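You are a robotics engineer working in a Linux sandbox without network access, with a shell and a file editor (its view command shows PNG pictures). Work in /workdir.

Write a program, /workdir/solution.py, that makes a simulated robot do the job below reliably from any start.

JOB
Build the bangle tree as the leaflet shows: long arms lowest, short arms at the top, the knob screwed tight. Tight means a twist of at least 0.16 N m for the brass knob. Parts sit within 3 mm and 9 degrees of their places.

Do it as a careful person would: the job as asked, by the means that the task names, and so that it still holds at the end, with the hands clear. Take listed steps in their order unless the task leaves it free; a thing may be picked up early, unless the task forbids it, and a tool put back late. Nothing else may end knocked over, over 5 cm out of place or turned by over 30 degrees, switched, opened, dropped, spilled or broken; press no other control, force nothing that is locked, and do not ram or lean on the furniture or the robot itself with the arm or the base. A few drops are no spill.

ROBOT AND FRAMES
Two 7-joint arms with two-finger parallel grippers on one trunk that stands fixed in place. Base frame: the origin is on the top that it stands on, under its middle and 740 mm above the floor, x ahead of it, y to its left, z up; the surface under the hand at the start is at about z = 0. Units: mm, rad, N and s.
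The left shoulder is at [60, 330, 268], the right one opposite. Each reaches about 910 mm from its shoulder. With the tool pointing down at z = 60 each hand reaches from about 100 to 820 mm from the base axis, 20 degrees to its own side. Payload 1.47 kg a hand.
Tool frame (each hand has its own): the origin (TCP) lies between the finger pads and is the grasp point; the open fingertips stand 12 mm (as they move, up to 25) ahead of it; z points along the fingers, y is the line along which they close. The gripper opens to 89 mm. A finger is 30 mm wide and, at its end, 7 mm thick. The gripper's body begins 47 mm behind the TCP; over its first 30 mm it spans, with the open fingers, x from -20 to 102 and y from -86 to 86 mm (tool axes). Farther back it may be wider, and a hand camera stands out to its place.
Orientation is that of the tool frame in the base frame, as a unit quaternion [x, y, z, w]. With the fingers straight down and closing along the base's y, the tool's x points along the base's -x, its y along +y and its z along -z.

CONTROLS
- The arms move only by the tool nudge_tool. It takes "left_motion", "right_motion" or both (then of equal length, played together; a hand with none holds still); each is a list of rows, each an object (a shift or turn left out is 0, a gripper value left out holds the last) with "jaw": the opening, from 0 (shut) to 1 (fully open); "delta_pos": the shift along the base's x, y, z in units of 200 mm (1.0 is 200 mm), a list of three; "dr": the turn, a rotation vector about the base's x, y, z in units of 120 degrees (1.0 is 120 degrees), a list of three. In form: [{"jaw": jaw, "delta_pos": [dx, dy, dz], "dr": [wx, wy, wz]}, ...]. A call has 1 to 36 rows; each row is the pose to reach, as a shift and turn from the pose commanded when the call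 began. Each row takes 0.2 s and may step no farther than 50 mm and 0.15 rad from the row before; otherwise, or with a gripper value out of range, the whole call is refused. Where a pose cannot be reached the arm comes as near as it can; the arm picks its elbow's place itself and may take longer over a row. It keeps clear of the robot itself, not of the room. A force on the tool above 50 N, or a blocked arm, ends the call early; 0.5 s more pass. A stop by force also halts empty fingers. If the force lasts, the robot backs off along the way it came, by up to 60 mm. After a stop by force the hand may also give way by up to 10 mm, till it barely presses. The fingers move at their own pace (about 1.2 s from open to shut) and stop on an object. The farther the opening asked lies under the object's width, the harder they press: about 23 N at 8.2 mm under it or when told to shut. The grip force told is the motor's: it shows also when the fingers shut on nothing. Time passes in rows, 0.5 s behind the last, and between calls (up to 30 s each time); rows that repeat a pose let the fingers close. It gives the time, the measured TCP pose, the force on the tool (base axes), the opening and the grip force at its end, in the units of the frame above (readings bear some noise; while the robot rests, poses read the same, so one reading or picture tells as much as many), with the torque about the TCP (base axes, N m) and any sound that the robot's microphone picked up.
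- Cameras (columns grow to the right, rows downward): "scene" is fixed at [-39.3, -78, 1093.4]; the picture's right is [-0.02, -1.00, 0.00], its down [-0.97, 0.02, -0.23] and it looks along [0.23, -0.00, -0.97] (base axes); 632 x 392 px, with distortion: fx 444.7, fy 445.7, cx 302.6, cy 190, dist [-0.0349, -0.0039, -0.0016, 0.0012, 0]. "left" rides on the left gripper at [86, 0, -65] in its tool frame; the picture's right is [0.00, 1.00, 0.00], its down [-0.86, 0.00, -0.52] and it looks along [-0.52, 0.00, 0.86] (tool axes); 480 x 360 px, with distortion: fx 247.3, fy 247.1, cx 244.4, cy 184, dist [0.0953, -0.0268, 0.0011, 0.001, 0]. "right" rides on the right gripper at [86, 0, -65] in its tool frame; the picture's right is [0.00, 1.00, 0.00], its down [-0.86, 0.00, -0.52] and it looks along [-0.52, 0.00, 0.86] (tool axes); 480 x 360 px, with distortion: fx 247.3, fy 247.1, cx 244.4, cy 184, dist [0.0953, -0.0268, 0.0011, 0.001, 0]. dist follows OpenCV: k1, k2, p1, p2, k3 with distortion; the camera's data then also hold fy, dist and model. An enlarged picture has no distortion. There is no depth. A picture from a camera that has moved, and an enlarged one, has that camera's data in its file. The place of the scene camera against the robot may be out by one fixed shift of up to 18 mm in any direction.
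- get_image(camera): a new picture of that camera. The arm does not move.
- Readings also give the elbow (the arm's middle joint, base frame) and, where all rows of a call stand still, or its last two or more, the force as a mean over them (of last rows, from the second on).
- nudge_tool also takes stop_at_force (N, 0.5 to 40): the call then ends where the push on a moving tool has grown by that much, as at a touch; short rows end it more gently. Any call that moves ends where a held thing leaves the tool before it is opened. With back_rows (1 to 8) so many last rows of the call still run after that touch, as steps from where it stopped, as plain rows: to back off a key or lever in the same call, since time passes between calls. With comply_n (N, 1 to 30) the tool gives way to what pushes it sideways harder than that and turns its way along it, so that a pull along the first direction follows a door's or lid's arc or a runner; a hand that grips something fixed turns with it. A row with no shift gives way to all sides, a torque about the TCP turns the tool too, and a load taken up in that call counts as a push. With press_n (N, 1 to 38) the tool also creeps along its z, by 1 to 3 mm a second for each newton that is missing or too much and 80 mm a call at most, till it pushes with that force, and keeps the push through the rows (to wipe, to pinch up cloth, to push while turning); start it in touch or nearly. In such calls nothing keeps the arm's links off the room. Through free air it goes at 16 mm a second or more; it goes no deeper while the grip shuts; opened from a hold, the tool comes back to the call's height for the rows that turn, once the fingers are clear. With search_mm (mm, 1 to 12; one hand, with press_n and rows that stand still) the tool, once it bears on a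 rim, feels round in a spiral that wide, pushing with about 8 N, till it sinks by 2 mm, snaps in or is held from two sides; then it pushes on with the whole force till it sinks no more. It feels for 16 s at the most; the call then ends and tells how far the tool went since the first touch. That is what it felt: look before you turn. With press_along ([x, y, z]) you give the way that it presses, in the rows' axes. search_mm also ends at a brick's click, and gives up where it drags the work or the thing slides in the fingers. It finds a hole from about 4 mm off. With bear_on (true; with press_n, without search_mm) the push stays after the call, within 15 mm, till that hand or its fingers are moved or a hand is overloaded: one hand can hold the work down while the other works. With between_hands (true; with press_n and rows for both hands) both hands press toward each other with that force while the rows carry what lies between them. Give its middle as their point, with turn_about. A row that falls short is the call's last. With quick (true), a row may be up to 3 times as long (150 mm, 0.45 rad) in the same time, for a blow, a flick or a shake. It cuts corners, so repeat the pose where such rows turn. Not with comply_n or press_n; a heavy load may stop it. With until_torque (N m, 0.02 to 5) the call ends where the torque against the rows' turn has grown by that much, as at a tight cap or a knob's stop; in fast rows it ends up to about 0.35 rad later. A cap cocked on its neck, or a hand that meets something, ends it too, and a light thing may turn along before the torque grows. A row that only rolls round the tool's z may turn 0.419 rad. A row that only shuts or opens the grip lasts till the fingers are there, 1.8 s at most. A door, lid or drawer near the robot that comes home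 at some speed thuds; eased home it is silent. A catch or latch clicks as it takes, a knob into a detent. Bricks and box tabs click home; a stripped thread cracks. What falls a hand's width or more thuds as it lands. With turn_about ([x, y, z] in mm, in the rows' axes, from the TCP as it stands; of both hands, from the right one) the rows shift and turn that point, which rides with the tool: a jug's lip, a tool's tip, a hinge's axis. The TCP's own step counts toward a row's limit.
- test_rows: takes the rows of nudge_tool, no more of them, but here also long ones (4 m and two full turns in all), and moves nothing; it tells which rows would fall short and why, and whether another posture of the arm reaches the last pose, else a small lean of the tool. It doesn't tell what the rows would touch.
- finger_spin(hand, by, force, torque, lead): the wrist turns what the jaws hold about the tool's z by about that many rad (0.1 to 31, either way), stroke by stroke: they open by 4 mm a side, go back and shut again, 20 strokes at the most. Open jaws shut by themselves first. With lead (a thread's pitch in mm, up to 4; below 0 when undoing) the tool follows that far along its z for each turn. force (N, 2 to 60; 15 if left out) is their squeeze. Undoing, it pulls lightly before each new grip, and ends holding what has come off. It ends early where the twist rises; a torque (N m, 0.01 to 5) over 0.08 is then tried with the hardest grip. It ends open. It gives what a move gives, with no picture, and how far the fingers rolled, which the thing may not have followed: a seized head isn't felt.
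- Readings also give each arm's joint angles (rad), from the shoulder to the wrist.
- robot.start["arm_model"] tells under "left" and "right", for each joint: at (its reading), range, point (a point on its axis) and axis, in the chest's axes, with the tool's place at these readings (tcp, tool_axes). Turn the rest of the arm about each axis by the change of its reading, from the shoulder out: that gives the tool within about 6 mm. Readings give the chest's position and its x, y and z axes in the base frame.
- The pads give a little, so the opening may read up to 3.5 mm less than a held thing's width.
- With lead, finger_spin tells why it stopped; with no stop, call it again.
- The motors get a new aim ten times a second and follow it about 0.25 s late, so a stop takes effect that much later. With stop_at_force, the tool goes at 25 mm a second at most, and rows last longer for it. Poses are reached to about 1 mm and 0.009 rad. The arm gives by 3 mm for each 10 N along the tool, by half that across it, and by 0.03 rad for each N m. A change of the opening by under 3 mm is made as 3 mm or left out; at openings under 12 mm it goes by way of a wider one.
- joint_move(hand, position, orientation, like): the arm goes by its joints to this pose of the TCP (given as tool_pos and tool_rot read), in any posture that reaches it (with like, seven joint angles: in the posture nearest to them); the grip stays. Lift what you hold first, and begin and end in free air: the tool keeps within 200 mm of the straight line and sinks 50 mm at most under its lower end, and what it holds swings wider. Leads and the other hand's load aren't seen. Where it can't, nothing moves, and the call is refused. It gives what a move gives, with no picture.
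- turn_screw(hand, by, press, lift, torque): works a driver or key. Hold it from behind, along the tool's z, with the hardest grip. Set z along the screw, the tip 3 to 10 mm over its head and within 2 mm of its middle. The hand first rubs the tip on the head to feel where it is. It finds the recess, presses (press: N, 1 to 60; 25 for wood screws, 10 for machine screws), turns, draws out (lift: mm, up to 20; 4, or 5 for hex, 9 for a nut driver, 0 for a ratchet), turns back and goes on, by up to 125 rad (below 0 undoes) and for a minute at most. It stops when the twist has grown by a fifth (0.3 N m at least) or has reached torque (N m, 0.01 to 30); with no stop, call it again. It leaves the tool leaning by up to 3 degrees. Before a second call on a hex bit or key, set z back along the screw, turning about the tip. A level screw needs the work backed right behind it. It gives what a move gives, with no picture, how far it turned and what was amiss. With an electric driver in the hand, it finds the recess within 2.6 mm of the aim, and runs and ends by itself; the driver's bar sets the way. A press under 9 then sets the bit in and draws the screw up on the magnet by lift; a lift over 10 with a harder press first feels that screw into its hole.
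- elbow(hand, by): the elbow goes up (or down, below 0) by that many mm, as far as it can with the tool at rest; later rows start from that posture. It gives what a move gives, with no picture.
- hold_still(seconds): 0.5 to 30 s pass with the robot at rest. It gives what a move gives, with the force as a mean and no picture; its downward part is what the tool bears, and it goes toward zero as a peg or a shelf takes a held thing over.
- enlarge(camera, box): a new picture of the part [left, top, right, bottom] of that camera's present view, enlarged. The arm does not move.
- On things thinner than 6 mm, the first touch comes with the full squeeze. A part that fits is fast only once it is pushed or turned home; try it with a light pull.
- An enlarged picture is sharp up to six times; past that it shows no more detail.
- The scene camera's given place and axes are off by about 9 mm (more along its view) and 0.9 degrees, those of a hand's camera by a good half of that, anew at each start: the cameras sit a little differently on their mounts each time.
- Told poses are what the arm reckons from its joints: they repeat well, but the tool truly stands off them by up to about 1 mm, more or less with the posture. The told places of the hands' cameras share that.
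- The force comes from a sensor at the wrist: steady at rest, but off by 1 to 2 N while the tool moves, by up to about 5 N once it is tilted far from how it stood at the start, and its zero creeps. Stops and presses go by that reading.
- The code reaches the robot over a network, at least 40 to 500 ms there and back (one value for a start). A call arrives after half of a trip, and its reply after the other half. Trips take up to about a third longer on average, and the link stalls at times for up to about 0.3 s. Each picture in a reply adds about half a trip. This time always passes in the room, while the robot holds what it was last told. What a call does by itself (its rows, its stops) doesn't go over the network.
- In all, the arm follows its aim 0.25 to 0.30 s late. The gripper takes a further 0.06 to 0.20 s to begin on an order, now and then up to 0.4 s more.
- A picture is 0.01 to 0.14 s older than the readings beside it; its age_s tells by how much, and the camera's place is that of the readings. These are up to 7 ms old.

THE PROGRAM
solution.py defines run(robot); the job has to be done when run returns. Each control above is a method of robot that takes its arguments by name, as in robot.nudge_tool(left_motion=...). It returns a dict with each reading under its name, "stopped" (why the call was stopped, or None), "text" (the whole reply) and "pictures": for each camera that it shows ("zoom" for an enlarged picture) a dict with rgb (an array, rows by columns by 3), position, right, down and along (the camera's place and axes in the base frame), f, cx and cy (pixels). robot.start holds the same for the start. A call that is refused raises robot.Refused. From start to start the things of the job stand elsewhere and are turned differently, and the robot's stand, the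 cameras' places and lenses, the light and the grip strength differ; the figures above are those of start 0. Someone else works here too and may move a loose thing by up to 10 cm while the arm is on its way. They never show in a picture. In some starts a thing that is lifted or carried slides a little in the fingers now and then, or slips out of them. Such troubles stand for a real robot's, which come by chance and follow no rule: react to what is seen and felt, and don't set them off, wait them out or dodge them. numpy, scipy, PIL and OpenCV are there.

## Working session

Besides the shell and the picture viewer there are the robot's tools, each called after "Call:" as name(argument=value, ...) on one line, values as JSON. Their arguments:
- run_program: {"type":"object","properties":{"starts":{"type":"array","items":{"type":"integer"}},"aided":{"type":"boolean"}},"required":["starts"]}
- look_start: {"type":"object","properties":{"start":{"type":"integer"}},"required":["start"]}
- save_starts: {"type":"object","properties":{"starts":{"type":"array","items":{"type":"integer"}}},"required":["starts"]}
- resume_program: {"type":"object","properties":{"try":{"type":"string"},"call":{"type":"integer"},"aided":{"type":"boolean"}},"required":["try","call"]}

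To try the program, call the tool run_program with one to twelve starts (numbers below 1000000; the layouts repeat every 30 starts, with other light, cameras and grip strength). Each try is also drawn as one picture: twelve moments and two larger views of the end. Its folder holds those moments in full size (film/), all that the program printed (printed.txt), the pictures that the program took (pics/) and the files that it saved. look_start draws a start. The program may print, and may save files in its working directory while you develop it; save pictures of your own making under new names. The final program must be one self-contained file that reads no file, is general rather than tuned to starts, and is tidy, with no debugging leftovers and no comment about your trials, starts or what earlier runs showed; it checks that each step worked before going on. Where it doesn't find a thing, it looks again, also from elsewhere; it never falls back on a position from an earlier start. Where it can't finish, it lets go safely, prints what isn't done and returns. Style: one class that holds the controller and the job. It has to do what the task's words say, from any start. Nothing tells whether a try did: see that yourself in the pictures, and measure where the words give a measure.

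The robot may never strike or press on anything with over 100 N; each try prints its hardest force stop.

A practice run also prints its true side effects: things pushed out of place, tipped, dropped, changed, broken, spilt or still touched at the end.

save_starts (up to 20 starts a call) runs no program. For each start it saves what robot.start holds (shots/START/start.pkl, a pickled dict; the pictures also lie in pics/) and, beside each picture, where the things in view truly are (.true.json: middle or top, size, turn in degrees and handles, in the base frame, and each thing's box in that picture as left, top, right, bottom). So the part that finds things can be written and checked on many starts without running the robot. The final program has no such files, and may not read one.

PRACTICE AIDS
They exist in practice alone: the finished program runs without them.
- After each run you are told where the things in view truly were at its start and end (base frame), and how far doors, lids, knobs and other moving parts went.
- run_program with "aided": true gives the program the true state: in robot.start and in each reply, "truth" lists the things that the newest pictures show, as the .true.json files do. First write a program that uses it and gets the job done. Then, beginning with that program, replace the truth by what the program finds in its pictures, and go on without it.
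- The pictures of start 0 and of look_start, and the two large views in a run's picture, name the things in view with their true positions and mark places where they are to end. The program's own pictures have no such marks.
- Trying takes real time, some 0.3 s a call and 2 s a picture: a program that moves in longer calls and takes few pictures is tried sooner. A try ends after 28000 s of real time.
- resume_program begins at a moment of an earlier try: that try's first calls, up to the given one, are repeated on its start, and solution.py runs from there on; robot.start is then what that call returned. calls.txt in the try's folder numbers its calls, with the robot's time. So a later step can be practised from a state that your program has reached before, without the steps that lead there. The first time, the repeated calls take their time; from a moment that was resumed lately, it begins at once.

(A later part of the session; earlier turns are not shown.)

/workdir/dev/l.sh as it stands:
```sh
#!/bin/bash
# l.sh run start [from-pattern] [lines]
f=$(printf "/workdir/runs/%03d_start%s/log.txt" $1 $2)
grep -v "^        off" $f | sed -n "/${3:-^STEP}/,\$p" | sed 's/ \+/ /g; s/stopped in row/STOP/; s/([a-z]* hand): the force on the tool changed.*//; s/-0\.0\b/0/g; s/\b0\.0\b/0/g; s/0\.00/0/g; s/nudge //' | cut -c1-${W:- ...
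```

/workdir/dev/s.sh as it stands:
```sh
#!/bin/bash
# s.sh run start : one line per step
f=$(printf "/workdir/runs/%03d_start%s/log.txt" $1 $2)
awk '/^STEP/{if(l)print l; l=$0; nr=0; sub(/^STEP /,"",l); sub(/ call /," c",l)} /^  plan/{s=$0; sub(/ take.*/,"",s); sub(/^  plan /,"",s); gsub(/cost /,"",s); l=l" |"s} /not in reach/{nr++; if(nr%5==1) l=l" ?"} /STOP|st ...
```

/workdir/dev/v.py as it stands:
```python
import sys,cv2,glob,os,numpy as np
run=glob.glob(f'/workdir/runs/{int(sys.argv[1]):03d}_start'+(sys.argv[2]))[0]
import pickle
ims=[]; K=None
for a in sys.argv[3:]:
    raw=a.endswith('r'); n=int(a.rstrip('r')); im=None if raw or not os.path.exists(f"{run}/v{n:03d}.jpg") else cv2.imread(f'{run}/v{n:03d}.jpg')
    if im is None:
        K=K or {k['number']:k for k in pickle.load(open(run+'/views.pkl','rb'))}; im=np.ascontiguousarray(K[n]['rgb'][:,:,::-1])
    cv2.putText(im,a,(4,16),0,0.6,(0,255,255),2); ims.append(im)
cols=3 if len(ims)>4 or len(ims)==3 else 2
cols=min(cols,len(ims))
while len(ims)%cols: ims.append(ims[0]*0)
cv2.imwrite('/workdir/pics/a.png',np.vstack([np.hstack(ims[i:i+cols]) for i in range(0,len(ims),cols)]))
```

Call:
run_program(starts=[10,11,14,15,1,19])

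```text
start 10: the program ran to its end; ended at 1597 s after 1271 calls; force stops 0; side effects: none; picture: runs/029_start10/film.png
truly, at the start (base frame, mm): marble foot middle [330.0, -45.0, 98.0], turned -90.0 degrees; pin dish middle [414.0, -291.0, 20.0], turned 92.0 degrees; pale hub middle [236.0, -388.0, 11.0], turned -23.0 degrees; long arm middle [410.0, 87.0, 14.0], turned -139.0 degrees; long arm middle [357.0, 157.0, 14.0], turned 178.0 degrees; long arm middle [401.0, 208.0, 14.0], turned -2.0 degrees; long arm middle [398.0, 247.0, 14.0], turned 0.0 degrees; spool middle [181.0, -57.0, 16.0], turned -41.0 degrees; dark hub middle [477.0, -407.0, 11.0], turned 77.0 degrees; medium arm middle [510.0, 236.0, 14.0], turned 72.0 degrees; medium arm middle [430.0, 360.0, 14.0], turned 21.0 degrees; medium arm middle [137.0, 95.0, 14.0], turned 156.0 degrees; medium arm middle [297.0, 94.0, 14.0], turned 29.0 degrees; spool middle [211.0, -305.0, 16.0], turned -11.0 degrees; pale hub middle [170.0, -158.0, 11.0], turned 150.0 degrees; short arm middle [216.0, 180.0, 14.0], turned 23.0 degrees
truly, at the end (base frame, mm): marble foot middle [330.0, -45.0, 98.0], turned -90.0 degrees; pin dish middle [329.0, -45.0, 36.0], turned -158.0 degrees; pale hub middle [330.0, -45.0, 67.0], turned 91.0 degrees; long arm middle [267.0, -47.0, 73.0], turned -179.0 degrees; long arm middle [393.0, -44.0, 73.0], turned 1.0 degrees; long arm middle [433.0, 116.0, 14.0], turned 2.0 degrees; long arm middle [331.0, -108.0, 73.0], turned -89.0 degrees; spool middle [181.0, -57.0, 16.0], turned -41.0 degrees; dark hub middle [477.0, -407.0, 11.0], turned 77.0 degrees; medium arm middle [510.0, 236.0, 14.0], turned 72.0 degrees; medium arm middle [430.0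, 360.0, 14.0], turned 21.0 degrees; medium arm middle [137.0, 95.0, 14.0], turned 156.0 degrees; medium arm middle [588.0, -399.0, 6.0], turned 26.0 degrees; spool middle [211.0, -305.0, 16.0], turned -11.0 degrees; pale hub middle [170.0, -158.0, 11.0], turned 150.0 degrees; short arm middle [216.0, 180.0, 14.0], turned 23.0 degrees
Setback: the medium arm isn't where it was
Setback: the pale hub has shifted in the fingers
Setback: the pale hub met something on the table
Setback: the long arm has shifted in the fingers
Setback: the long arm has shifted in the fingers
Setback: the tree isn't where it was
Setback: the tree isn't where it was
Setback: the tree isn't where it was
Setback: the tree isn't where it was
Setback: the tree isn't where it was
Setback: the long arm has shifted in the fingers
Setback: the long arm has shifted in the fingers
Setback: the right hand would fall short
Setback: the right hand didn't get there: stopped in row 21 (right hand): the held thing left the tool; the commanded pose is now the measured one
Not done; not on the tree: long arm, spool, dark hub, medium arm, medium arm, medium arm, medium arm, spool, pale hub, short arm, short arm, short arm, short arm, knob

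start 11: the program ran to its end; ended at 1426 s after 1105 calls; force stops 0; side effects: none; picture: runs/029_start11/film.png
truly, at the start (base frame, mm): marble foot middle [315.0, -56.0, 98.0], turned -89.0 degrees; pin dish middle [194.0, -377.0, 20.0], turned -11.0 degrees; pale hub middle [444.0, -55.0, 11.0], turned -69.0 degrees; long arm middle [485.0, 57.0, 14.0], turned -90.0 degrees; long arm middle [426.0, 144.0, 14.0], turned -7.0 degrees; long arm middle [466.0, 213.0, 14.0], turned 4.0 degrees; long arm middle [335.0, 203.0, 14.0], turned -1.0 degrees; spool middle [336.0, -187.0, 16.0], turned -102.0 degrees; dark hub middle [209.0, -213.0, 11.0], turned -68.0 degrees; medium arm middle [392.0, 280.0, 14.0], turned 4.0 degrees; medium arm middle [443.0, 385.0, 14.0], turned 0.0 degrees; medium arm middle [267.0, 90.0, 14.0], turned -20.0 degrees; medium arm middle [104.0, 88.0, 14.0], turned -28.0 degrees; spool middle [171.0, -42.0, 16.0], turned 178.0 degrees; pale hub middle [503.0, -339.0, 11.0], turned 58.0 degrees; short arm middle [315.0, 160.0, 14.0], turned -1.0 degrees
truly, at the end (base frame, mm): marble foot middle [315.0, -56.0, 98.0], turned -89.0 degrees; pin dish middle [315.0, -57.0, 36.0], turned 95.0 degrees; pale hub middle [315.0, -57.0, 175.0], turned -90.0 degrees; long arm middle [252.0, -58.0, 73.0], turned -179.0 degrees; long arm middle [314.0, 7.0, 73.0], turned 91.0 degrees; long arm middle [378.0, -55.0, 73.0], turned 1.0 degrees; long arm middle [317.0, -119.0, 73.0], turned -89.0 degrees; spool middle [316.0, -57.0, 94.0], turned -158.0 degrees; dark hub middle [315.0, -57.0, 121.0], turned -44.0 degrees; medium arm middle [354.0, -94.0, 127.0], turned -44.0 degrees; medium arm middle [353.0,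 -18.0, 127.0], turned 46.0 degrees; medium arm middle [278.0, -95.0, 127.0], turned -134.0 degrees; medium arm middle [277.0, -19.0, 127.0], turned 136.0 degrees; spool middle [316.0, -57.0, 148.0], turned 178.0 degrees; pale hub middle [315.0, -56.0, 67.0], turned -179.0 degrees; short arm middle [316.0, -101.0, 181.0], turned -90.0 degrees
Setback: the left hand would fall short
The tree is built and its knob is tight.

start 14: the program ran to its end; ended at 1731 s after 1212 calls; force stops 0; side effects: none; picture: runs/029_start14/film.png
truly, at the start (base frame, mm): marble foot middle [269.0, -385.0, 98.0], turned 113.0 degrees; pin dish middle [416.0, -563.0, 20.0], turned 98.0 degrees; pale hub middle [441.0, -435.0, 11.0], turned -51.0 degrees; long arm middle [451.0, -258.0, 14.0], turned -121.0 degrees; long arm middle [364.0, -153.0, 14.0], turned -160.0 degrees; long arm middle [425.0, -93.0, 14.0], turned -8.0 degrees; long arm middle [386.0, -15.0, 14.0], turned 13.0 degrees; spool middle [54.0, -611.0, 16.0], turned 20.0 degrees; dark hub middle [220.0, -568.0, 11.0], turned 53.0 degrees; medium arm middle [289.0, -32.0, 14.0], turned -77.0 degrees; medium arm middle [399.0, 73.0, 14.0], turned 172.0 degrees; medium arm middle [334.0, -245.0, 14.0], turned 2.0 degrees; medium arm middle [230.0, -215.0, 14.0], turned 9.0 degrees; spool middle [308.0, -545.0, 16.0], turned -94.0 degrees; pale hub middle [243.0, -664.0, 11.0], turned -171.0 degrees; short arm middle [155.0, -132.0, 14.0], turned 176.0 degrees
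truly, at the end (base frame, mm): marble foot middle [342.0, -502.0, 98.0], turned 99.0 degrees; pin dish middle [341.0, -502.0, 36.0], turned 167.0 degrees; pale hub middle [342.0, -502.0, 175.0], turned 10.0 degrees; long arm middle [280.0, -513.0, 73.0], turned -170.0 degrees; long arm middle [332.0, -440.0, 73.0], turned 100.0 degrees; long arm middle [404.0, -492.0, 73.0], turned 10.0 degrees; long arm middle [353.0, -565.0, 73.0], turned -80.0 degrees; spool middle [341.0, -503.0, 94.0], turned 29.0 degrees; dark hub middle [342.0, -502.0, 121.0], turned 145.0 degrees; medium arm middle [298.0, -471.0, 127.0], turned 145.0 degrees; medium arm middle [373.0, -458.0, 127.0], turned 55.0 degrees; medium arm middle [311.0, -546.0, 127.0], turned -125.0 degrees; medium arm middle [386.0, -533.0, 127.0], turned -35.0 degrees; spool middle [343.0, -502.0, 148.0], turned -81.0 degrees; pale hub middle [342.0, -503.0, 67.0], turned 100.0 degrees; short arm middle [298.0, -509.0, 181.0], turned -170.0 degrees
Setback: the right hand would fall short
The tree is built and its knob is tight.

start 15: the program ran to its end; ended at 1867 s after 1257 calls; force stops 0; side effects: none; picture: runs/029_start15/film.png
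truly, at the start (base frame, mm): marble foot middle [275.0, -228.0, 98.0], turned -14.0 degrees; pin dish middle [338.0, -460.0, 20.0], turned 75.0 degrees; long arm middle [340.0, -90.0, 14.0], turned 8.0 degrees; long arm middle [283.0, -8.0, 14.0], turned -33.0 degrees; long arm middle [404.0, -16.0, 14.0], turned -6.0 degrees; long arm middle [430.0, 101.0, 14.0], turned 1.0 degrees; spool middle [210.0, -516.0, 16.0], turned -40.0 degrees; medium arm middle [314.0, 110.0, 14.0], turned -70.0 degrees; medium arm middle [302.0, 226.0, 14.0], turned -177.0 degrees; medium arm middle [172.0, -80.0, 14.0], turned -54.0 degrees; medium arm middle [13.0, -135.0, 14.0], turned 152.0 degrees; spool middle [106.0, -535.0, 16.0], turned 146.0 degrees; pale hub middle [416.0, -578.0, 11.0], turned -100.0 degrees; short arm middle [119.0, 10.0, 14.0], turned -6.0 degrees; short arm middle [135.0, 61.0, 14.0], turned 31.0 degrees; short arm middle [225.0, 161.0, 14.0], turned 19.0 degrees
truly, at the end (base frame, mm): marble foot middle [307.0, -126.0, 98.0], turned -8.0 degrees; pin dish middle [306.0, -126.0, 36.0], turned -164.0 degrees; pale hub middle [307.0, -126.0, 67.0], turned -98.0 degrees; long arm middle [298.0, -188.0, 73.0], turned -98.0 degrees; long arm middle [245.0, -116.0, 73.0], turned 172.0 degrees; long arm middle [316.0, -63.0, 73.0], turned 82.0 degrees; long arm middle [369.0, -135.0, 73.0], turned -8.0 degrees; spool middle [307.0, -126.0, 94.0], turned -16.0 degrees; dark hub middle [307.0, -126.0, 121.0], turned 39.0 degrees; medium arm middle [273.0, -85.0, 127.0], turned 129.0 degrees; medium arm middle [348.0, -91.0, 127.0], turned 39.0 degrees; medium arm middle [341.0, -167.0, 127.0], turned -51.0 degrees; medium arm middle [266.0, -160.0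, 127.0], turned -141.0 degrees; spool middle [308.0, -126.0, 148.0], turned -133.0 degrees; pale hub middle [307.0, -126.0, 175.0], turned -8.0 degrees; short arm middle [314.0, -82.0, 181.0], turned 82.0 degrees
Setback: the right hand would fall short
The tree is built and its knob is tight.

start 1: the program ran to its end; ended at 1893 s after 1214 calls; force stops 0; side effects: none; picture: runs/029_start1/film.png
truly, at the start (base frame, mm): marble foot middle [339.0, -46.0, 98.0], turned -92.0 degrees; pin dish middle [434.0, -198.0, 20.0], turned 87.0 degrees; pale hub middle [177.0, -35.0, 11.0], turned -22.0 degrees; long arm middle [386.0, 106.0, 14.0], turned 161.0 degrees; long arm middle [393.0, 185.0, 14.0], turned 5.0 degrees; long arm middle [268.0, 127.0, 14.0], turned -92.0 degrees; long arm middle [422.0, 227.0, 14.0], turned 2.0 degrees; spool middle [220.0, -170.0, 16.0], turned 104.0 degrees; dark hub middle [490.0, -394.0, 11.0], turned -82.0 degrees; medium arm middle [474.0, 291.0, 14.0], turned 15.0 degrees; medium arm middle [490.0, 348.0, 14.0], turned -163.0 degrees; medium arm middle [166.0, 61.0, 14.0], turned 144.0 degrees; medium arm middle [34.0, 100.0, 14.0], turned 103.0 degrees; spool middle [300.0, -315.0, 16.0], turned -16.0 degrees; pale hub middle [306.0, -408.0, 11.0], turned -104.0 degrees; short arm middle [313.0, 256.0, 14.0], turned -27.0 degrees
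truly, at the end (base frame, mm): marble foot middle [338.0, -46.0, 98.0], turned -94.0 degrees; pin dish middle [339.0, -46.0, 36.0], turned 99.0 degrees; pale hub middle [339.0, -47.0, 175.0], turned -4.0 degrees; long arm middle [342.0, 16.0, 73.0], turned 87.0 degrees; long arm middle [402.0, -50.0, 73.0], turned -3.0 degrees; long arm middle [276.0, -44.0, 73.0], turned 177.0 degrees; long arm middle [336.0, -110.0, 73.0], turned -93.0 degrees; spool middle [339.0, -47.0, 148.0], turned 101.0 degrees; dark hub middle [338.0, -47.0, 121.0], turned 43.0 degrees; medium arm middle [375.0, -86.0, 127.0], turned -47.0 degrees; medium arm middle [302.0, -7.0, 127.0], turned 133.0 degrees; medium arm middle [378.0, -10.0, 127.0], turned 43.0 degrees; medium arm middle [299.0, -83.0, 127.0], turned -137.0 degrees; spool middle [339.0, -46.0, 94.0], turned -18.0 degrees; pale hub middle [339.0, -47.0, 67.0], turned -3.0 degrees; short arm middle [383.0, -50.0, 181.0], turned -4.0 degrees
Setback: the long arm has shifted in the fingers
The tree is built and its knob is tight.

start 19: the program ran to its end; ended at 1878 s after 1321 calls; force stops 0; side effects: none; picture: runs/029_start19/film.png
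truly, at the start (base frame, mm): marble foot middle [355.0, -328.0, 98.0], turned -14.0 degrees; pin dish middle [431.0, -503.0, 20.0], turned -89.0 degrees; long arm middle [229.0, -195.0, 14.0], turned 2.0 degrees; long arm middle [369.0, -162.0, 14.0], turned -5.0 degrees; long arm middle [440.0, -94.0, 14.0], turned 7.0 degrees; long arm middle [358.0, -50.0, 14.0], turned 5.0 degrees; spool middle [420.0, -610.0, 16.0], turned -15.0 degrees; dark hub middle [300.0, -533.0, 11.0], turned -111.0 degrees; medium arm middle [479.0, 5.0, 14.0], turned 1.0 degrees; medium arm middle [341.0, 55.0, 14.0], turned 78.0 degrees; medium arm middle [186.0, -265.0, 14.0], turned 159.0 degrees; medium arm middle [228.0, -143.0, 14.0], turned 15.0 degrees; spool middle [226.0, -703.0, 16.0], turned -59.0 degrees; short arm middle [39.0, -171.0, 14.0], turned 38.0 degrees; short arm middle [91.0, -58.0, 14.0], turned -36.0 degrees; short arm middle [262.0, 10.0, 14.0], turned 16.0 degrees
truly, at the end (base frame, mm): marble foot middle [354.0, -327.0, 98.0], turned 23.0 degrees; pin dish middle [353.0, -327.0, 36.0], turned -30.0 degrees; pale hub middle [354.0, -327.0, 175.0], turned -156.0 degrees; long arm middle [295.0, -351.0, 73.0], turned -157.0 degrees; long arm middle [329.0, -269.0, 73.0], turned 113.0 degrees; long arm middle [378.0, -386.0, 73.0], turned -68.0 degrees; long arm middle [412.0, -303.0, 73.0], turned 23.0 degrees; spool middle [353.0, -327.0, 148.0], turned 6.0 degrees; dark hub middle [354.0, -327.0, 121.0], turned -107.0 degrees; medium arm middle [370.0, -276.0, 127.0], turned 73.0 degrees; medium arm middle [302.0, -312.0, 127.0], turned 163.0 degrees; medium arm middle [338.0, -378.0, 127.0], turned -108.0 degrees; medium arm middle [405.0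, -343.0, 127.0], turned -17.0 degrees; spool middle [354.0, -328.0, 94.0], turned -27.0 degrees; pale hub middle [354.0, -327.0, 67.0], turned -157.0 degrees; short arm middle [335.0, -287.0, 181.0], turned 114.0 degrees
Setback: the long arm has shifted in the fingers
Setback: the medium arm isn't where it was
Setback: the short arm has shifted in the fingers
Setback: the knob isn't in its place
Setback: the right hand didn't get there: stopped in row 7 (right hand): the held thing left the tool; the commanded pose is now the measured one
The tree is built and its knob is tight.
```

```bash
cd /workdir; dev/s.sh 29 10; dev/l.sh 29 10 "^STEP" 90
```

```text
0 - t 0.0 c0
0 - t 124.8 c71 |medium arm right move 3.3 !!the medium arm isn't where it was
0 - t 163.7 c102 |medium arm (upside down) right right 8.6
0 dish t 209.0 c130 |dish right fit 1.3 s
1 pale hub t 260.8 c171 |pale hub right fit 1.5 !!the pale hub has shifted in the fingers s !!the pale hub met something on the table s
1 - t 331.2 c227
1 pale hub t 331.2 c227 |pale hub right fit 1.5 s
2 long arm t 380.7 c268 |long arm right fit 2.8 !!the long arm has shifted in the fingers s
2 long arm t 446.6 c330 |long arm right fit 1.6
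3 long arm t 493.7 c380 ? |long arm left fit 5.6 s
4 long arm t 548.9 c438 |long arm left fit 4.2 !!the long arm has shifted in the fingers s
4 long arm t 620.6 c507 |long arm left fit 2.7
5 long arm t 668.2 c556 |long arm left fit 3.0 !!the tree isn't where it was s
5 long arm t 744.9 c628 |long arm left fit 3.5 !!the tree isn't where it was s
5 long arm t 826.0 c700 ? |long arm left fit 6.1 !!the tree isn't where it was s
5 long arm t 916.0 c778 |long arm left fit 5.0 !!the tree isn't where it was s
5 long arm t 997.4 c849 ? |long arm left fit 6.1 !!the tree isn't where it was s
5 long arm t 1086.8 c925 |long arm left move 7.4 s
5 long arm t 1122.0 c943 ? |long arm left fit 6.5 !!the long arm has shifted in the fingers s
5 long arm t 1197.0 c1009 |long arm left fit 7.6 !!the long arm has shifted in the fingers s
5 long arm t 1273.4 c1070 |long arm left move 8.1 s
5 long arm t 1315.9 c1088 ? ? ? |long arm right move 8.6 s
5 long arm t 1360.9 c1121 |long arm right fit 5.3 ? !!the right hand would fall short s
5 long arm t 1420.1 c1168 ? |long arm right move 11.9
5 long arm t 1455.8 c1178 |long arm right move 11.9
5 long arm t 1468.7 c1184 |long arm right move 11.9
5 long arm t 1499.6 c1202 ? ? ? ? |long arm right move 12.9 s s !!the right hand didn't get there: stopped in row 21 (right hand): the held thing left the tool; the comma
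5 - t 1580.7 c1264 !!Not done; not on the tree: long arm, spool, dark hub, medium arm, medium arm, medium arm, medium arm, spool, pale hub, short arm, short arm, short ar
STEP 0 - t 0 call 0
 t2.5 r 9 [409.3 -214.6 400.6|180.0 0 180.0] F [ 0. -0.1 -0.1] M 0 o 88.9 j3 -0.8 j7 -2.5 e 539 
 t6.8 r joint 0 [31.0 -658.6 399.6|-94.9 -0.2 -180.0] F [0.1 0.1 0.1] M 0.01 o 88.9 j3 0 j7 0 e 553 
 t8.8 l 1 [434.5 161.7 266.3|-179.8 0 -180.0] F [-0.2 -0.1 0. ] M -0.03 o 14.1 j3 -0.2 j7 -2.7 e 565 
 t14.0 l 22 [453.9 398.9 380.0|-50.2 -25.0 -179.7] F [-0.2 0.1 0.2] M 0.02 o 14.1 j3 -0.4 j7 -1.2 e 552 
 t18.6 l 13 [440.6 152.6 380.0|15.2 -24.9 -180.0] F [-0.4 0.1 0. ] M 0 o 14.1 j3 0.6 j7 0.7 e 542 
 t22.8 l 11 [342.8 -7.6 330.2|59.8 0 -179.8] F [-0.1 0.3 0. ] M -0.04 o 14.1 j3 1.0 j7 1.7 e 559 
 t28.5 l 19 [344.0 -7.0 329.8|-49.8 -0.2 179.9] F [-0.1 -0.1 -0.2] M 0 o 14.1 j3 0.7 j7 -0.1 e 563 
 t34.3 l 19 [344.1 -6.8 330.2|-160.1 0 179.9] F [-0.1 -0.1 -0.4] M -0.02 o 14.1 j3 0.6 j7 -2.0 e 564 
 t39.3 l 15 [216.3 -17.8 380.1|-85.9 -24.8 179.7] F [0.2 0.1 0. ] M 0.02 o 14.1 j3 0.5 j7 -0.9 e 504 
 t41.9 l 3 [215.7 -17.2 399.8|-85.8 -24.8 179.7] F [ 0.1 0. -0.2] M 0.03 o 14.1 j3 0.5 j7 -0.9 e 507 
 t44.9 l joint 0 [31.6 658.8 399.7|94.9 0 179.9] F [-0.1 0.2 -0.1] M -0.03 o 14.1 j3 0 j7 0 e 553 
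 t46.7 r 1 [31.2 -658.6 399.6|-94.9 -0.2 179.9] F [0.2 0.1 0. ] M 0.02 o 14.3 j3 0 j7 0 e 553 
 t50.9 r 17 [60.5 -670.2 360.3|0.2 -10.0 180.0] F [ 0. 0.1 -0.1] M -0 o 14.3 j3 -0.3 j7 -1.6 e 551 
 t55.9 r 15 [159.0 -697.2 379.5|-74.9 -24.9 179.8] F [-0.1 -0.1 -0.1] M 0.01 o 14.3 j3 0.2 j7 -0.2 e 527 
 t61.7 r 19 [366.5 -588.4 380.3|29.9 -25.0 -179.7] F [ 0. -0.1 -0.2] M 0.01 o 14.3 j3 0 j7 -1.5 e 562 
 t67.2 r 17 [460.3 -331.4 379.5|-60.1 -25.1 179.9] F [ 0. -0.2 -0.2] M 0 o 14.3 j3 0.9 j7 0.6 e 458 
 t71.4 r 11 [371.5 -113.0 329.7|-75.0 0 -179.8] F [ 0.1 -0.3 -0.1] M -0.05 o 14.3 j3 0.9 j7 1.1 e 438 
 t77.2 r 19 [371.5 -113.2 330.0|35.0 0.1 -180.0] F [ 0.1 -0.1 -0.1] M 0 o 14.3 j3 0.9 j7 -0.5 e 518 
 t83.2 r 19 [370.5 -113.3 330.1|145.1 0.1 -179.9] F [ 0. -0.2 -0.2] M 0.02 o 14.3 j3 0.6 j7 -2.2 e 551 
 t88.2 r 15 [230.0 -36.6 380.6|70.0 -25.3 179.9] F [ 0.3 -0.2 -0.4] M 0.03 o 14.3 j3 0.6 j7 -1.0 e 434 
 t122.5 r 11 [335.8 -84.2 259.8|99.7 -31.0 -179.7] F [ 0.2 0. -0.5] M 0.04 o 14.3 j3 0.6 j7 -1.8 e 536 
 fit [15, 16] ['foot'] share 0.99 n 217 (-0.35 -0.05 -0.03|-0.04 0.06 0.48) [330.2 -43.8 0|0 0.1 0]
survey cpu 55 {'left': array([ 0.43, 2.71, -0.64, 0.23, -0.11, -0.15]), 'right': array([ 0.23, -3.66, -5.51, -0.13, 0.16, -0.08])}
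 foot [330.2 -43.8 0|0 0 0] 2.54
 dish [414.7 -290.1 0|0 0 0] 1.63
 spool [180.8 -57.3 0|0 0 0] 2.13
 spool [210.4 -303.5 0|0 0 0] 1.51
 pale hub [235.8 -386.1 0|66.9 0 0] 0.90
 pale hub [169.5 -157.2 0|60.5 0 0] 0.88
 dark hub [477.3 -407.8 0|78.2 0 0] 1.36
 knob [307.1 -198.3 0|0 0 0] 2.06
 long arm [408.4 88.6 0|-139.2 0 0] 1.73
 long arm [400.7 208.6 0|-1.8 0 0] 1.15
 long arm [357.2 158.5 0|178.6 0 0] 1.08
 long arm [398.1 245.8 0|-0.3 0 0] 0.99
 medium arm [296.7 96.4 0|29.6 0 0] 1.47
 medium arm [135.8 96.1 0|155.6 0 0] 1.46
 medium arm [509.4 236.6 0|71.8 0 0] 1.39
 medium arm [429.8 361.3 0|21.3 0 0] 1.05
 short arm [216.5 180.3 0|23.0 0 0] 1.22
 short arm [268.8 338.3 0|28.9 0 0] 0.92
 short arm [125.4 211.2 0|-36.5 0 0] 0.91
 short arm [183.7 275.5 0|-4.2 0 0] 0.89
STEP 0 - t 124.8 call 71
 site [330.2 -43.8 0|0 0 0] from [330.2 -43.8 0|0 0 0]
 plan medium arm right move cost 3.3 take [301.9 99.4 27.2|29.6 0 180.0] give [441.6 -154.2 27.2|74.6 0 180.0]
 t133.2 r 1 [336.2 -84.1 259.8|99.7 -31.1 -179.8] F [ 0.3 0. -0.3] M 0.03 o 22.4 j3 0.6 j7 -1.8 e 536 
 t137.4 r 17 [302.5 98.3 81.7|29.8 0.2 179.7] F [ 0.3 -0.2 -0.2] M -0.03 o 22.4 j3 1.8 j7 -0.1 e 442 
 fit [17] ['medium arm'] share 0.18 n 27 (2.32 0.98 1.33|-0 0 -1.33) [292.4 102.8 0.8|24.3 0 0]
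 fit [17] ['medium arm'] share 0.21 n 31 (1.13 0.63 0.47|-0 -0 -1.73) [293.0 103.0 2.0|23.9 0 0]
PRINT Setback: the medium arm isn't where it was
 t141.8 r 11 [302.1 98.6 270.3|29.8 0.2 179.7] F [ 0.5 -0.1 -0.2] M -0.06 o 22.4 j3 1.4 j7 0 e 491 
 t142.8 r 1 [302.1 98.6 270.2|29.8 0.2 179.7] F [ 0.4 -0.1 -0.4] M -0.04 o 14.3 j3 1.4 j7 0 e 491 
 t146.8 r 15 [337.0 -83.7 239.6|99.8 -30.8 -179.7] F [ 0.2 0. -0.2] M 0.01 o 14.3 j3 0.5 j7 -1.8 e 543 
 fit [18] ['foot'] share 0.99 n 178 (-0.46 0.06 -0.29|-0.07 0.09 -0.58) [329.8 -43.8 -0.3|-0.5 0.1 -0.1]
 t149.7 r 3 [336.7 -84.0 260.1|99.7 -31.2 -179.8] F [ 0.2 -0.2 -0.4] M 0.06 o 14.3 j3 0.5 j7 -1.8 e 540 
 fit [19, 20] ['foot'] share 1.00 n 217 (-0.30 -0.23 -0.02|-0.06 0.06 0.58) [330.2 -44.0 0|0.1 0.1 -0.1]
 t154.9 r 8 [307.6 59.8 239.2|100.0 -31.2 179.9] F [ 0.3 -0.2 -0.2] M 0.06 o 14.3 j3 0.9 j7 -1.5 e 553 
 t162.6 r 12 [365.2 112.5 103.6|100.0 8.0 179.8] F [ 0.2 -0.2 -0.3] M 0.02 o 14.3 j3 0.8 j7 -0.4 e 490 
 lie medium arm (upside down) 0.33 [367.1 86.2 -5.1|30.8 2.3 -2.8]
 identify 22 medium arm [369.2 87.8 0|26.5 0 0] -> ('medium arm (upside down)', '[367.1 86.2 0|30.8 0 0]', '0.22')
STEP 0 - t 163.7 call 102
 site [330.2 -44.0 0|0.1 0 0] from [330.2 -44.0 0|0.1 0 0]
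 plan medium arm (upside down) right right cost 8.6 take [341.1 70.7 29.4|30.8 -15.0 180.0] give [564.7 -413.3 33.2|20.1 -10.5 -134.0]
 t173.8 r 1 [365.1 112.4 104.5|100.0 8.6 180.0] F [ 0.4 -0.4 -0.2] M 0.06 o 22.4 j3 0.8 j7 -0.4 e 490 
 t177.4 r 14 [341.4 70.4 84.5|30.9 -14.9 180.0] F [ 0.2 -0.2 -0.2] M -0 o 22.4 j3 0.6 j7 0.9 e 544 
 fit [23] ['medium arm (upside down)'] share 0.84 n 169 (-0.45 0.15 0.09|-0 0.01 0.02) [368.7 88.1 -0.4|26.8 0 0]
 fit [23] ['medium arm (upside down)'] share 0.83 n 165 (0.02 -0.06 0.10|-0 0.02 -0.01) [369.7 88.6 1.6|26.8 0 0]
 t180.3 r 3 [342.0 74.3 64.5|26.9 -14.7 180.0] F [ 0.4 -0.4 -0.1] M -0.01 o 22.4 j3 0.5 j7 1.1 e 536 
 t182.6 r 8 [342.3 74.2 29.5|27.0 -15.0 -179.6] F [ 0.1 -0.4 -0.3] M 0.03 o 22.4 j3 0.4 j7 1.2 e 522 
 t184.0 r 1 [342.2 74.0 29.4|27.0 -15.0 -179.6] F [ 0. -0.5 -0.3] M 0.04 o 16.1 j3 0.4 j7 1.2 e 522 
 t190.7 r 29 [564.6 -414.1 53.5|20.1 -10.2 -134.1] F [ 0.3 -0.1 -0.5] M -0.04 o 16.1 j3 0.2 j7 -1.1 e 448 
 t193.8 r 12 [565.9 -413.5 31.6|20.1 -10.9 -134.0] F [ 0.3 -0.2 -0.6] M -0.04 o 16.1 j3 0.2 j7 -1.1 e 437 
 t194.8 r 1 [566.1 -413.1 32.1|19.9 -10.9 -134.0] F [0.4 0.6 1. ] M -0.02 o 24.9 j3 0.2 j7 -1.1 e 437 
 t196.2 r 3 [573.0 -427.1 46.6|19.9 -10.9 -134.0] F [ 0.3 -0.2 -0.6] M -0.03 o 24.9 j3 0.2 j7 -1.1 e 436 
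 t199.9 r 14 [559.6 -414.5 239.1|59.8 -30.8 -179.7] F [ 0.2 -0.4 -0.5] M 0.06 o 24.9 j3 0.3 j7 -1.7 e 558 
 t207.9 r 21 [604.4 -428.1 104.8|-60.2 7.8 179.9] F [ 0.3 -0.4 -0.2] M -0.08 o 24.9 j3 0.2 j7 0.8 e 504 
 lie medium arm (on its left side) 0.82 [581.7 -390.4 -4.5|26.0 0.5 -1.6]
 lie medium arm (on its right side) 0.95 [585.3 -393.6 0.6|25.3 -0.6 -2.3]
 identify 25 medium arm [590.7 -405.3 0|-154.3 0 0] -> ('medium arm (on its right side)', '[585.3 -393.6 0|25.3 0 0]', '0.86')
STEP 0 dish t 209.0 call 130
 plan dish right fit cost 1.3 take [428.9 -294.0 42.8|-15.0 40.0 180.0] give [330.2 -29.1 58.8|90.1 40.0 180.0]
 t214.8 r 1 [603.5 -427.0 105.3|-60.0 7.9 179.9] F [ 0.1 -0.5 -0.3] M -0.07 o 46.0 j3 0.2 j7 0.8 e 504 
 t218.0 r 12 [429.2 -294.4 97.6|-15.1 40.0 179.9] F [ 0.2 -0.3 -0.6] M -0.08 o 46.0 j3 0.4 j7 0.3 e 513 
 fit [26] ['dish'] share 0.93 n 395 (4.12 -0.84 1.63|0.07 0.04 -0) [414.1 -290.9 1.1|0 0 0.1]
 fit [26] ['dish'] share 0.94 n 397 (-0.38 0.16 -0.37|0.07 0.04 -0) [414.1 -290.9 1.1|0 0 0.1]
 t220.8 r 3 [428.2 -295.5 77.8|-15.1 40.2 -180.0] F [ 0.6 -0.4 -0.5] M -0.11 o 46.0 j3 0.4 j7 0.3 e 506 
 t223.1 r 8 [428.5 -295.1 42.4|-15.1 40.2 -180.0] F [ 0.5 -0.3 -0.6] M -0.11 o 46.0 j3 0.4 j7 0.3 e 493 
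 t224.5 r 1 [428.6 -294.8 42.7|-14.9 40.0 179.9] F [-0.1 -0.6 0.3] M -0.12 o 29.7 j3 0.4 j7 0.3 e 493 
```

View /workdir/runs/029_start10/film.png

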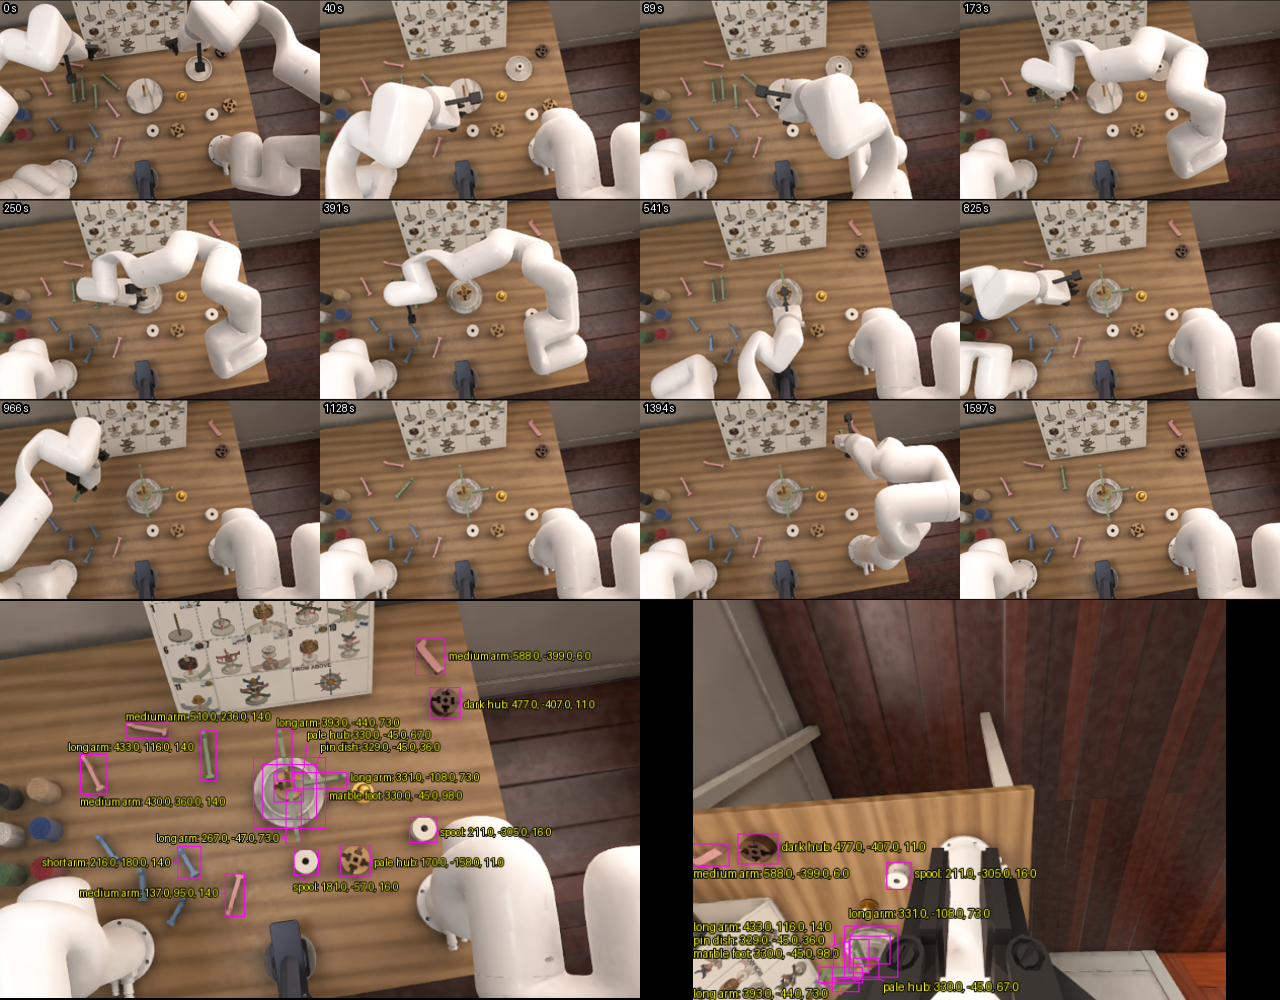

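```bash
cd /workdir; grep -n -B7 "^PRINT" runs/029_start10/log.txt | grep -v "^--" | sed 's/ \+/ /g; s/-0\.0\b/0/g; s/\b0\.0\b/0/g; s/0\.00/0/g; s/nudge //' | cut -c1-150 | sed -n 9,100p
```

```text
115- t275.4 r 1 [248.2 -393.2 28.8|-23.2 40.0 179.7] F [0.2 0.1 0.3] M -0.13 o 57.2 j3 0.5 j7 0.1 e 550 
116- t280.6 r 22 [329.6 -31.9 238.0|89.7 40.1 179.6] F [-0.1 -0.4 -1. ] M -0.03 o 57.2 j3 1.1 j7 -0.2 e 518 
117- t282.2 r 4 [275.0 -31.5 238.0|90.2 40.0 -179.8] F [ 0.1 -0.5 -1. ] M -0.01 o 57.2 j3 1.2 j7 -0.2 e 532 
118- fit [31] ['pale hub'] share 0.24 n 42 (-0.54 0.53 0.14|0.29 -0.63 -0.60) [276.0 -44.9 210.3|179.5 -0.8 0.4]
119- fit [31] ['pale hub'] share 0.24 n 42 (-0.54 0.53 0.14|0.29 -0.63 -0.60) [276.0 -44.9 210.3|179.5 -0.8 0.4]
120- fit [31] ['pale hub'] share 0.29 n 50 (-0.47 0.23 0.37|-0.09 -0.76 -0.52) [275.9 -44.6 207.5|179.6 -0.9 0]
121- fit [31] ['pale hub'] share 0.33 n 62 (-0.43 -0.13 -0.58|-0.14 -0.88 -0.21) [275.9 -44.2 203.5|179.9 -1.1 -0.1]
122:PRINT Setback: the pale hub has shifted in the fingers
123- t285.7 r 7 [275.6 -30.8 270.0|90.3 40.1 -179.9] F [-0.1 -0.2 -1.2] M -0.07 o 57.2 j3 1.2 j7 -0.2 e 536 
124- t290.7 r 20 [248.1 -393.8 239.0|-22.8 39.9 -179.9] F [ 0.4 -0.1 -1. ] M -0.09 o 56.3 j3 0.5 j7 -0.1 e 559 
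125- t298.7 r 36 [248.9 -393.0 62.9|-22.7 39.9 -179.8] F [ 0.1 -0.2 -0.8] M -0.05 o 56.3 j3 0.5 j7 0 e 559 
126- t300.0 r 3 [248.8 -393.2 48.0|-22.7 39.9 -179.8] F [ 0.2 -0.3 -1.1] M -0.09 o 56.3 j3 0.5 j7 0.1 e 556 
127- t301.8 r 12 [249.1 -393.6 42.2|-22.7 39.9 -179.8] F [ 0.2 -0.4 -0.1] M -0.09 o 56.3 j3 0.5 j7 0.1 e 554 stopped in row 6 (right hand): the force 
128:PRINT Setback: the pale hub met something on the table
179- t403.1 r 5 [330.3 19.2 129.6|89.1 12.1 179.9] F [ 0.3 -0.1 -1.1] M -0.01 o 7.9 j3 1.3 j7 -0.2 e 520 
180- t404.8 r 4 [276.3 20.8 128.8|89.1 12.1 179.9] F [ 0.4 -0.4 -1.2] M 0.01 o 7.9 j3 1.4 j7 -0.1 e 531 
181- fit [44] ['long arm'] share 0.52 n 64 (-0 -0.68 -0|0 0.01 0.03) [277.6 19.7 99.7|89.2 -0.3 0]
182- t407.8 r 5 [386.9 18.2 128.8|88.8 12.6 -179.7] F [ 0.1 -0.2 -1.2] M -0.02 o 7.9 j3 1.2 j7 -0.2 e 501 
183- fit [45] ['long arm'] share 0.51 n 62 (-0 -0.06 0|0 -0.01 0.03) [387.0 16.8 100.1|88.8 0.2 0.2]
184- votes 44 [-1. -1.]
185- votes 45 [-1. -1.]
186:PRINT Setback: the long arm has shifted in the fingers
288- votes 69 [2. 2.]
289- votes 70 [2. 2.]
290- fit [69, 70] ['pale hub'] share 0.92 n 541 (0.23 -0.12 0.11|0 -0.04 -0.14) [330.2 -43.9 56.1|89.1 0 0]
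291- t578.4 l 4 [329.9 -110.0 125.6|-90.8 11.4 -179.9] F [-0.1 -0.3 -0.8] M -0.07 o 7.9 j3 1.0 j7 -0.1 e 484 
292- t579.7 l 3 [329.7 -109.4 112.6|-90.6 11.6 -179.9] F [ 0. -0.6 -0.7] M -0.10 o 7.9 j3 1.0 j7 -0.1 e 481 
293- t583.8 l 17 [330.0 -109.4 92.6|-90.7 11.4 -179.9] F [ 0. -0.3 -0.6] M -0.07 o 7.9 j3 1.0 j7 -0.1 e 474 
294- votes 71 [ 2. -1.]
295:PRINT Setback: the long arm has shifted in the fingers
359- votes 88 [2. 2.]
360- fit [87, 88] ['pale hub'] share 0.93 n 601 (-0.67 -1.11 0.43|0.05 0.07 0.17) [331.1 -45.0 56.4|89.2 0.1 0]
361- t697.9 l 4 [331.2 19.5 127.1|88.7 12.6 -180.0] F [ 0.1 -0.7 -1.1] M 0.09 o 7.9 j3 2.2 j7 2.3 e 562 
362- t699.2 l 3 [330.6 20.6 113.5|89.2 12.5 -180.0] F [ 0. -0.6 -0.9] M 0.07 o 7.9 j3 2.2 j7 2.3 e 562 
363- t703.3 l 17 [330.8 20.0 93.3|89.2 12.7 -180.0] F [ 0. -0.8 -0.7] M 0.10 o 7.9 j3 2.1 j7 2.2 e 562 
364- votes 89 [2. 2.]
365- fit [90] [] share 0.38 n 218 (0.95 -1.07 -1.54|-0.17 0.06 0.53) [330.9 -45.3 -1.5|0.8 0.1 -0.2]
366:PRINT Setback: the tree isn't where it was
398- votes 99 [2. 2.]
399- fit [98, 99] ['pale hub'] share 0.90 n 737 (-1.29 -1.62 0.63|0.03 0.09 0.22) [330.8 -45.0 56.6|90.4 0.1 0]
400- t777.5 l 4 [329.4 24.9 128.8|90.1 23.4 179.8] F [ 0.5 -0.7 -1.2] M 0.04 o 7.9 j3 2.2 j7 2.2 e 557 
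401- t778.8 l 3 [328.9 24.8 115.5|90.2 23.4 180.0] F [ 0.3 -0.9 -1.2] M 0.06 o 7.9 j3 2.2 j7 2.1 e 558 
402- t783.1 l 17 [329.9 24.3 96.2|90.2 23.5 179.9] F [ 0.4 -1. -1.2] M 0.04 o 7.9 j3 2.0 j7 2.0 e 558 
403- votes 100 [2. 2.]
404- fit [101] [] share 0.35 n 224 (2.15 -2.24 -2.09|0.18 -0.09 0.57) [331.4 -45.9 -2.1|2.0 -0.1 0.2]
405:PRINT Setback: the tree isn't where it was
441- votes 110 [2. 2.]
442- fit [109, 110] ['pale hub'] share 0.92 n 688 (-1.50 -1.15 0.61|0.03 0.08 0.19) [330.4 -45.1 56.6|90.4 0.1 0]
443- t868.4 l 4 [329.4 20.2 127.3|90.4 12.2 180.0] F [ 0.4 -0.7 -1.1] M 0.07 o 7.9 j3 1.3 j7 1.7 e 538 
444- t869.7 l 3 [329.4 19.6 112.8|90.2 12.2 -179.9] F [ 0.2 -0.4 -1.1] M 0.04 o 7.9 j3 1.4 j7 1.7 e 541 
445- t873.8 l 17 [329.5 19.6 93.4|90.4 12.2 -179.9] F [ 0.2 -0.2 -1.3] M -0.01 o 7.9 j3 1.5 j7 1.7 e 544 
446- votes 111 [2. 2.]
447- fit [112] [] share 0.39 n 225 (1.42 -1.97 -1.48|-0.32 0.17 -0.11) [330.7 -45.5 -1.5|1.3 0.2 -0.3]
448:PRINT Setback: the tree isn't where it was
480- votes 121 [2. 2.]
481- fit [120, 121] ['pale hub'] share 0.90 n 735 (-1.11 -1.39 0.83|0.09 0.09 0.33) [330.5 -45.3 56.8|91.6 0.1 0.1]
482- t949.3 l 4 [328.2 24.7 127.3|91.5 23.9 -179.7] F [ 0.5 -0.2 -1.4] M -0.05 o 7.9 j3 0.9 j7 1.6 e 558 
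483- t950.6 l 3 [327.3 24.7 114.3|91.5 23.9 -179.7] F [ 0.4 -0.3 -1.1] M -0.03 o 7.9 j3 0.9 j7 1.6 e 560 
484- t954.7 l 17 [328.3 24.8 94.3|91.5 23.9 -179.7] F [ 0.1 -0.3 -1.3] M -0.03 o 7.9 j3 1.0 j7 1.5 e 562 
485- votes 122 [2. 2.]
486- fit [123] [] share 0.36 n 221 (1.47 -1.85 -2.39|0.23 0.15 -1.21) [330.6 -46.0 -2.4|1.3 0.1 0.2]
487:PRINT Setback: the tree isn't where it was
523- votes 132 [2. 2.]
524- fit [131, 132] ['pale hub'] share 0.92 n 651 (-1.52 -1.16 0.50|0.06 0.09 0.28) [330.7 -45.6 56.5|91.1 0.1 0.1]
525- t1038.7 l 4 [328.7 18.4 125.8|90.8 12.6 -180.0] F [ 0.1 0. -1. ] M -0.03 o 7.9 j3 1.4 j7 1.6 e 494 
526- t1040.0 l 3 [328.5 18.5 112.4|91.3 12.7 180.0] F [-0.2 -0.5 -0.7] M 0.05 o 7.9 j3 1.4 j7 1.6 e 494 
527- t1044.1 l 17 [328.8 18.5 92.6|91.3 12.7 180.0] F [ 0. -0.2 -0.8] M 0.01 o 7.9 j3 1.5 j7 1.6 e 491 
528- votes 133 [2. 2.]
529- fit [134] [] share 0.39 n 224 (1.36 -1.81 -1.50|-0.22 -0.02 0.26) [331.0 -45.8 -1.5|2.3 0 -0.2]
530:PRINT Setback: the tree isn't where it was
573- t1152.6 l 5 [328.0 23.3 131.9|91.1 23.9 179.9] F [ 0.2 -0.5 -0.5] M 0.03 o 7.9 j3 1.2 j7 1.4 e 517 
574- t1154.2 l 4 [273.8 21.7 130.9|91.0 23.7 179.8] F [ 0.1 -0.4 -0.5] M 0.03 o 7.9 j3 1.1 j7 1.5 e 496 
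575- fit [143] ['long arm'] share 0.73 n 52 (0 -0.66 0|0 -0.01 -0.03) [274.5 15.8 99.9|91.2 0 -0.1]
576- t1157.3 l 5 [384.0 24.3 131.4|91.2 23.8 179.9] F [ 0.1 -0.4 -0.6] M 0.01 o 7.9 j3 1.4 j7 1.4 e 532 
577- fit [144] ['long arm'] share 0.77 n 55 (0 0.01 0|-0 0.01 -0.02) [384.4 18.6 99.9|91.2 -0.1 -0.1]
578- votes 143 [ 2. -1.]
579- votes 144 [ 2. -1.]
580:PRINT Setback: the long arm has shifted in the fingers
606- t1228.0 l 5 [329.1 19.9 130.7|91.1 12.3 179.9] F [-0.1 -0.2 -0.6] M -0 o 7.9 j3 1.3 j7 1.7 e 512 
607- t1229.7 l 4 [273.3 18.3 130.3|91.1 12.3 179.9] F [ 0.4 -0.3 -0.5] M 0.04 o 7.9 j3 1.2 j7 1.7 e 497 
608- fit [152] ['long arm'] share 0.52 n 65 (-0 -0.66 -0|0.02 -0.01 0.04) [274.7 16.0 100.2|91.2 -0.1 0]
609- t1232.8 l 5 [384.2 20.4 129.9|91.0 12.1 179.8] F [ 0.1 0.2 -0.5] M -0.04 o 7.9 j3 1.5 j7 1.6 e 521 
610- fit [153] ['long arm'] share 0.51 n 64 (-0 -0.07 -0|0.01 -0 0.01) [384.6 19.0 100.2|91.2 -0.1 -0.1]
611- votes 152 [-1. 2.]
612- votes 153 [-1. 2.]
613:PRINT Setback: the long arm has shifted in the fingers
671- fit [160] ['long arm'] share 0.98 n 200 (0.31 0.02 0.57|-0 0.01 0.06) [440.2 -179.0 0.1|-47.8 0 0]
672- fit [160] ['long arm'] share 0.97 n 199 (0.30 0.02 -1.29|-0 0.01 0.06) [440.2 -179.0 0.2|-47.8 0 0]
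673- t1371.8 r 3 [442.2 -181.1 66.8|132.2 -30.1 179.9] F [ 0.8 0.2 -1.9] M 0.19 o 22.0 j3 1.3 j7 -1.8 e 451 
674- t1374.1 r 8 [442.2 -180.5 32.3|132.3 -30.0 179.8] F [ 0.6 0.3 -2. ] M 0.16 o 22.0 j3 1.2 j7 -1.8 e 437 
675- fit [160, 161] ['long arm'] share 0.97 n 372 (-0.12 -0.12 0.40|-0.01 0.21 -0) [440.0 -179.0 0.5|-47.8 0.2 0]
676- t1377.0 r 1 [441.8 -180.7 32.5|132.3 -30.0 179.8] F [ 0.8 0.1 -1.9] M 0.19 o 7.9 j3 1.2 j7 -1.8 e 437 
```

```bash
cd /workdir; python3 dev/v.py 29 10 22 31 44 71 90 112 143 144 152
```

```text
(no output)
```

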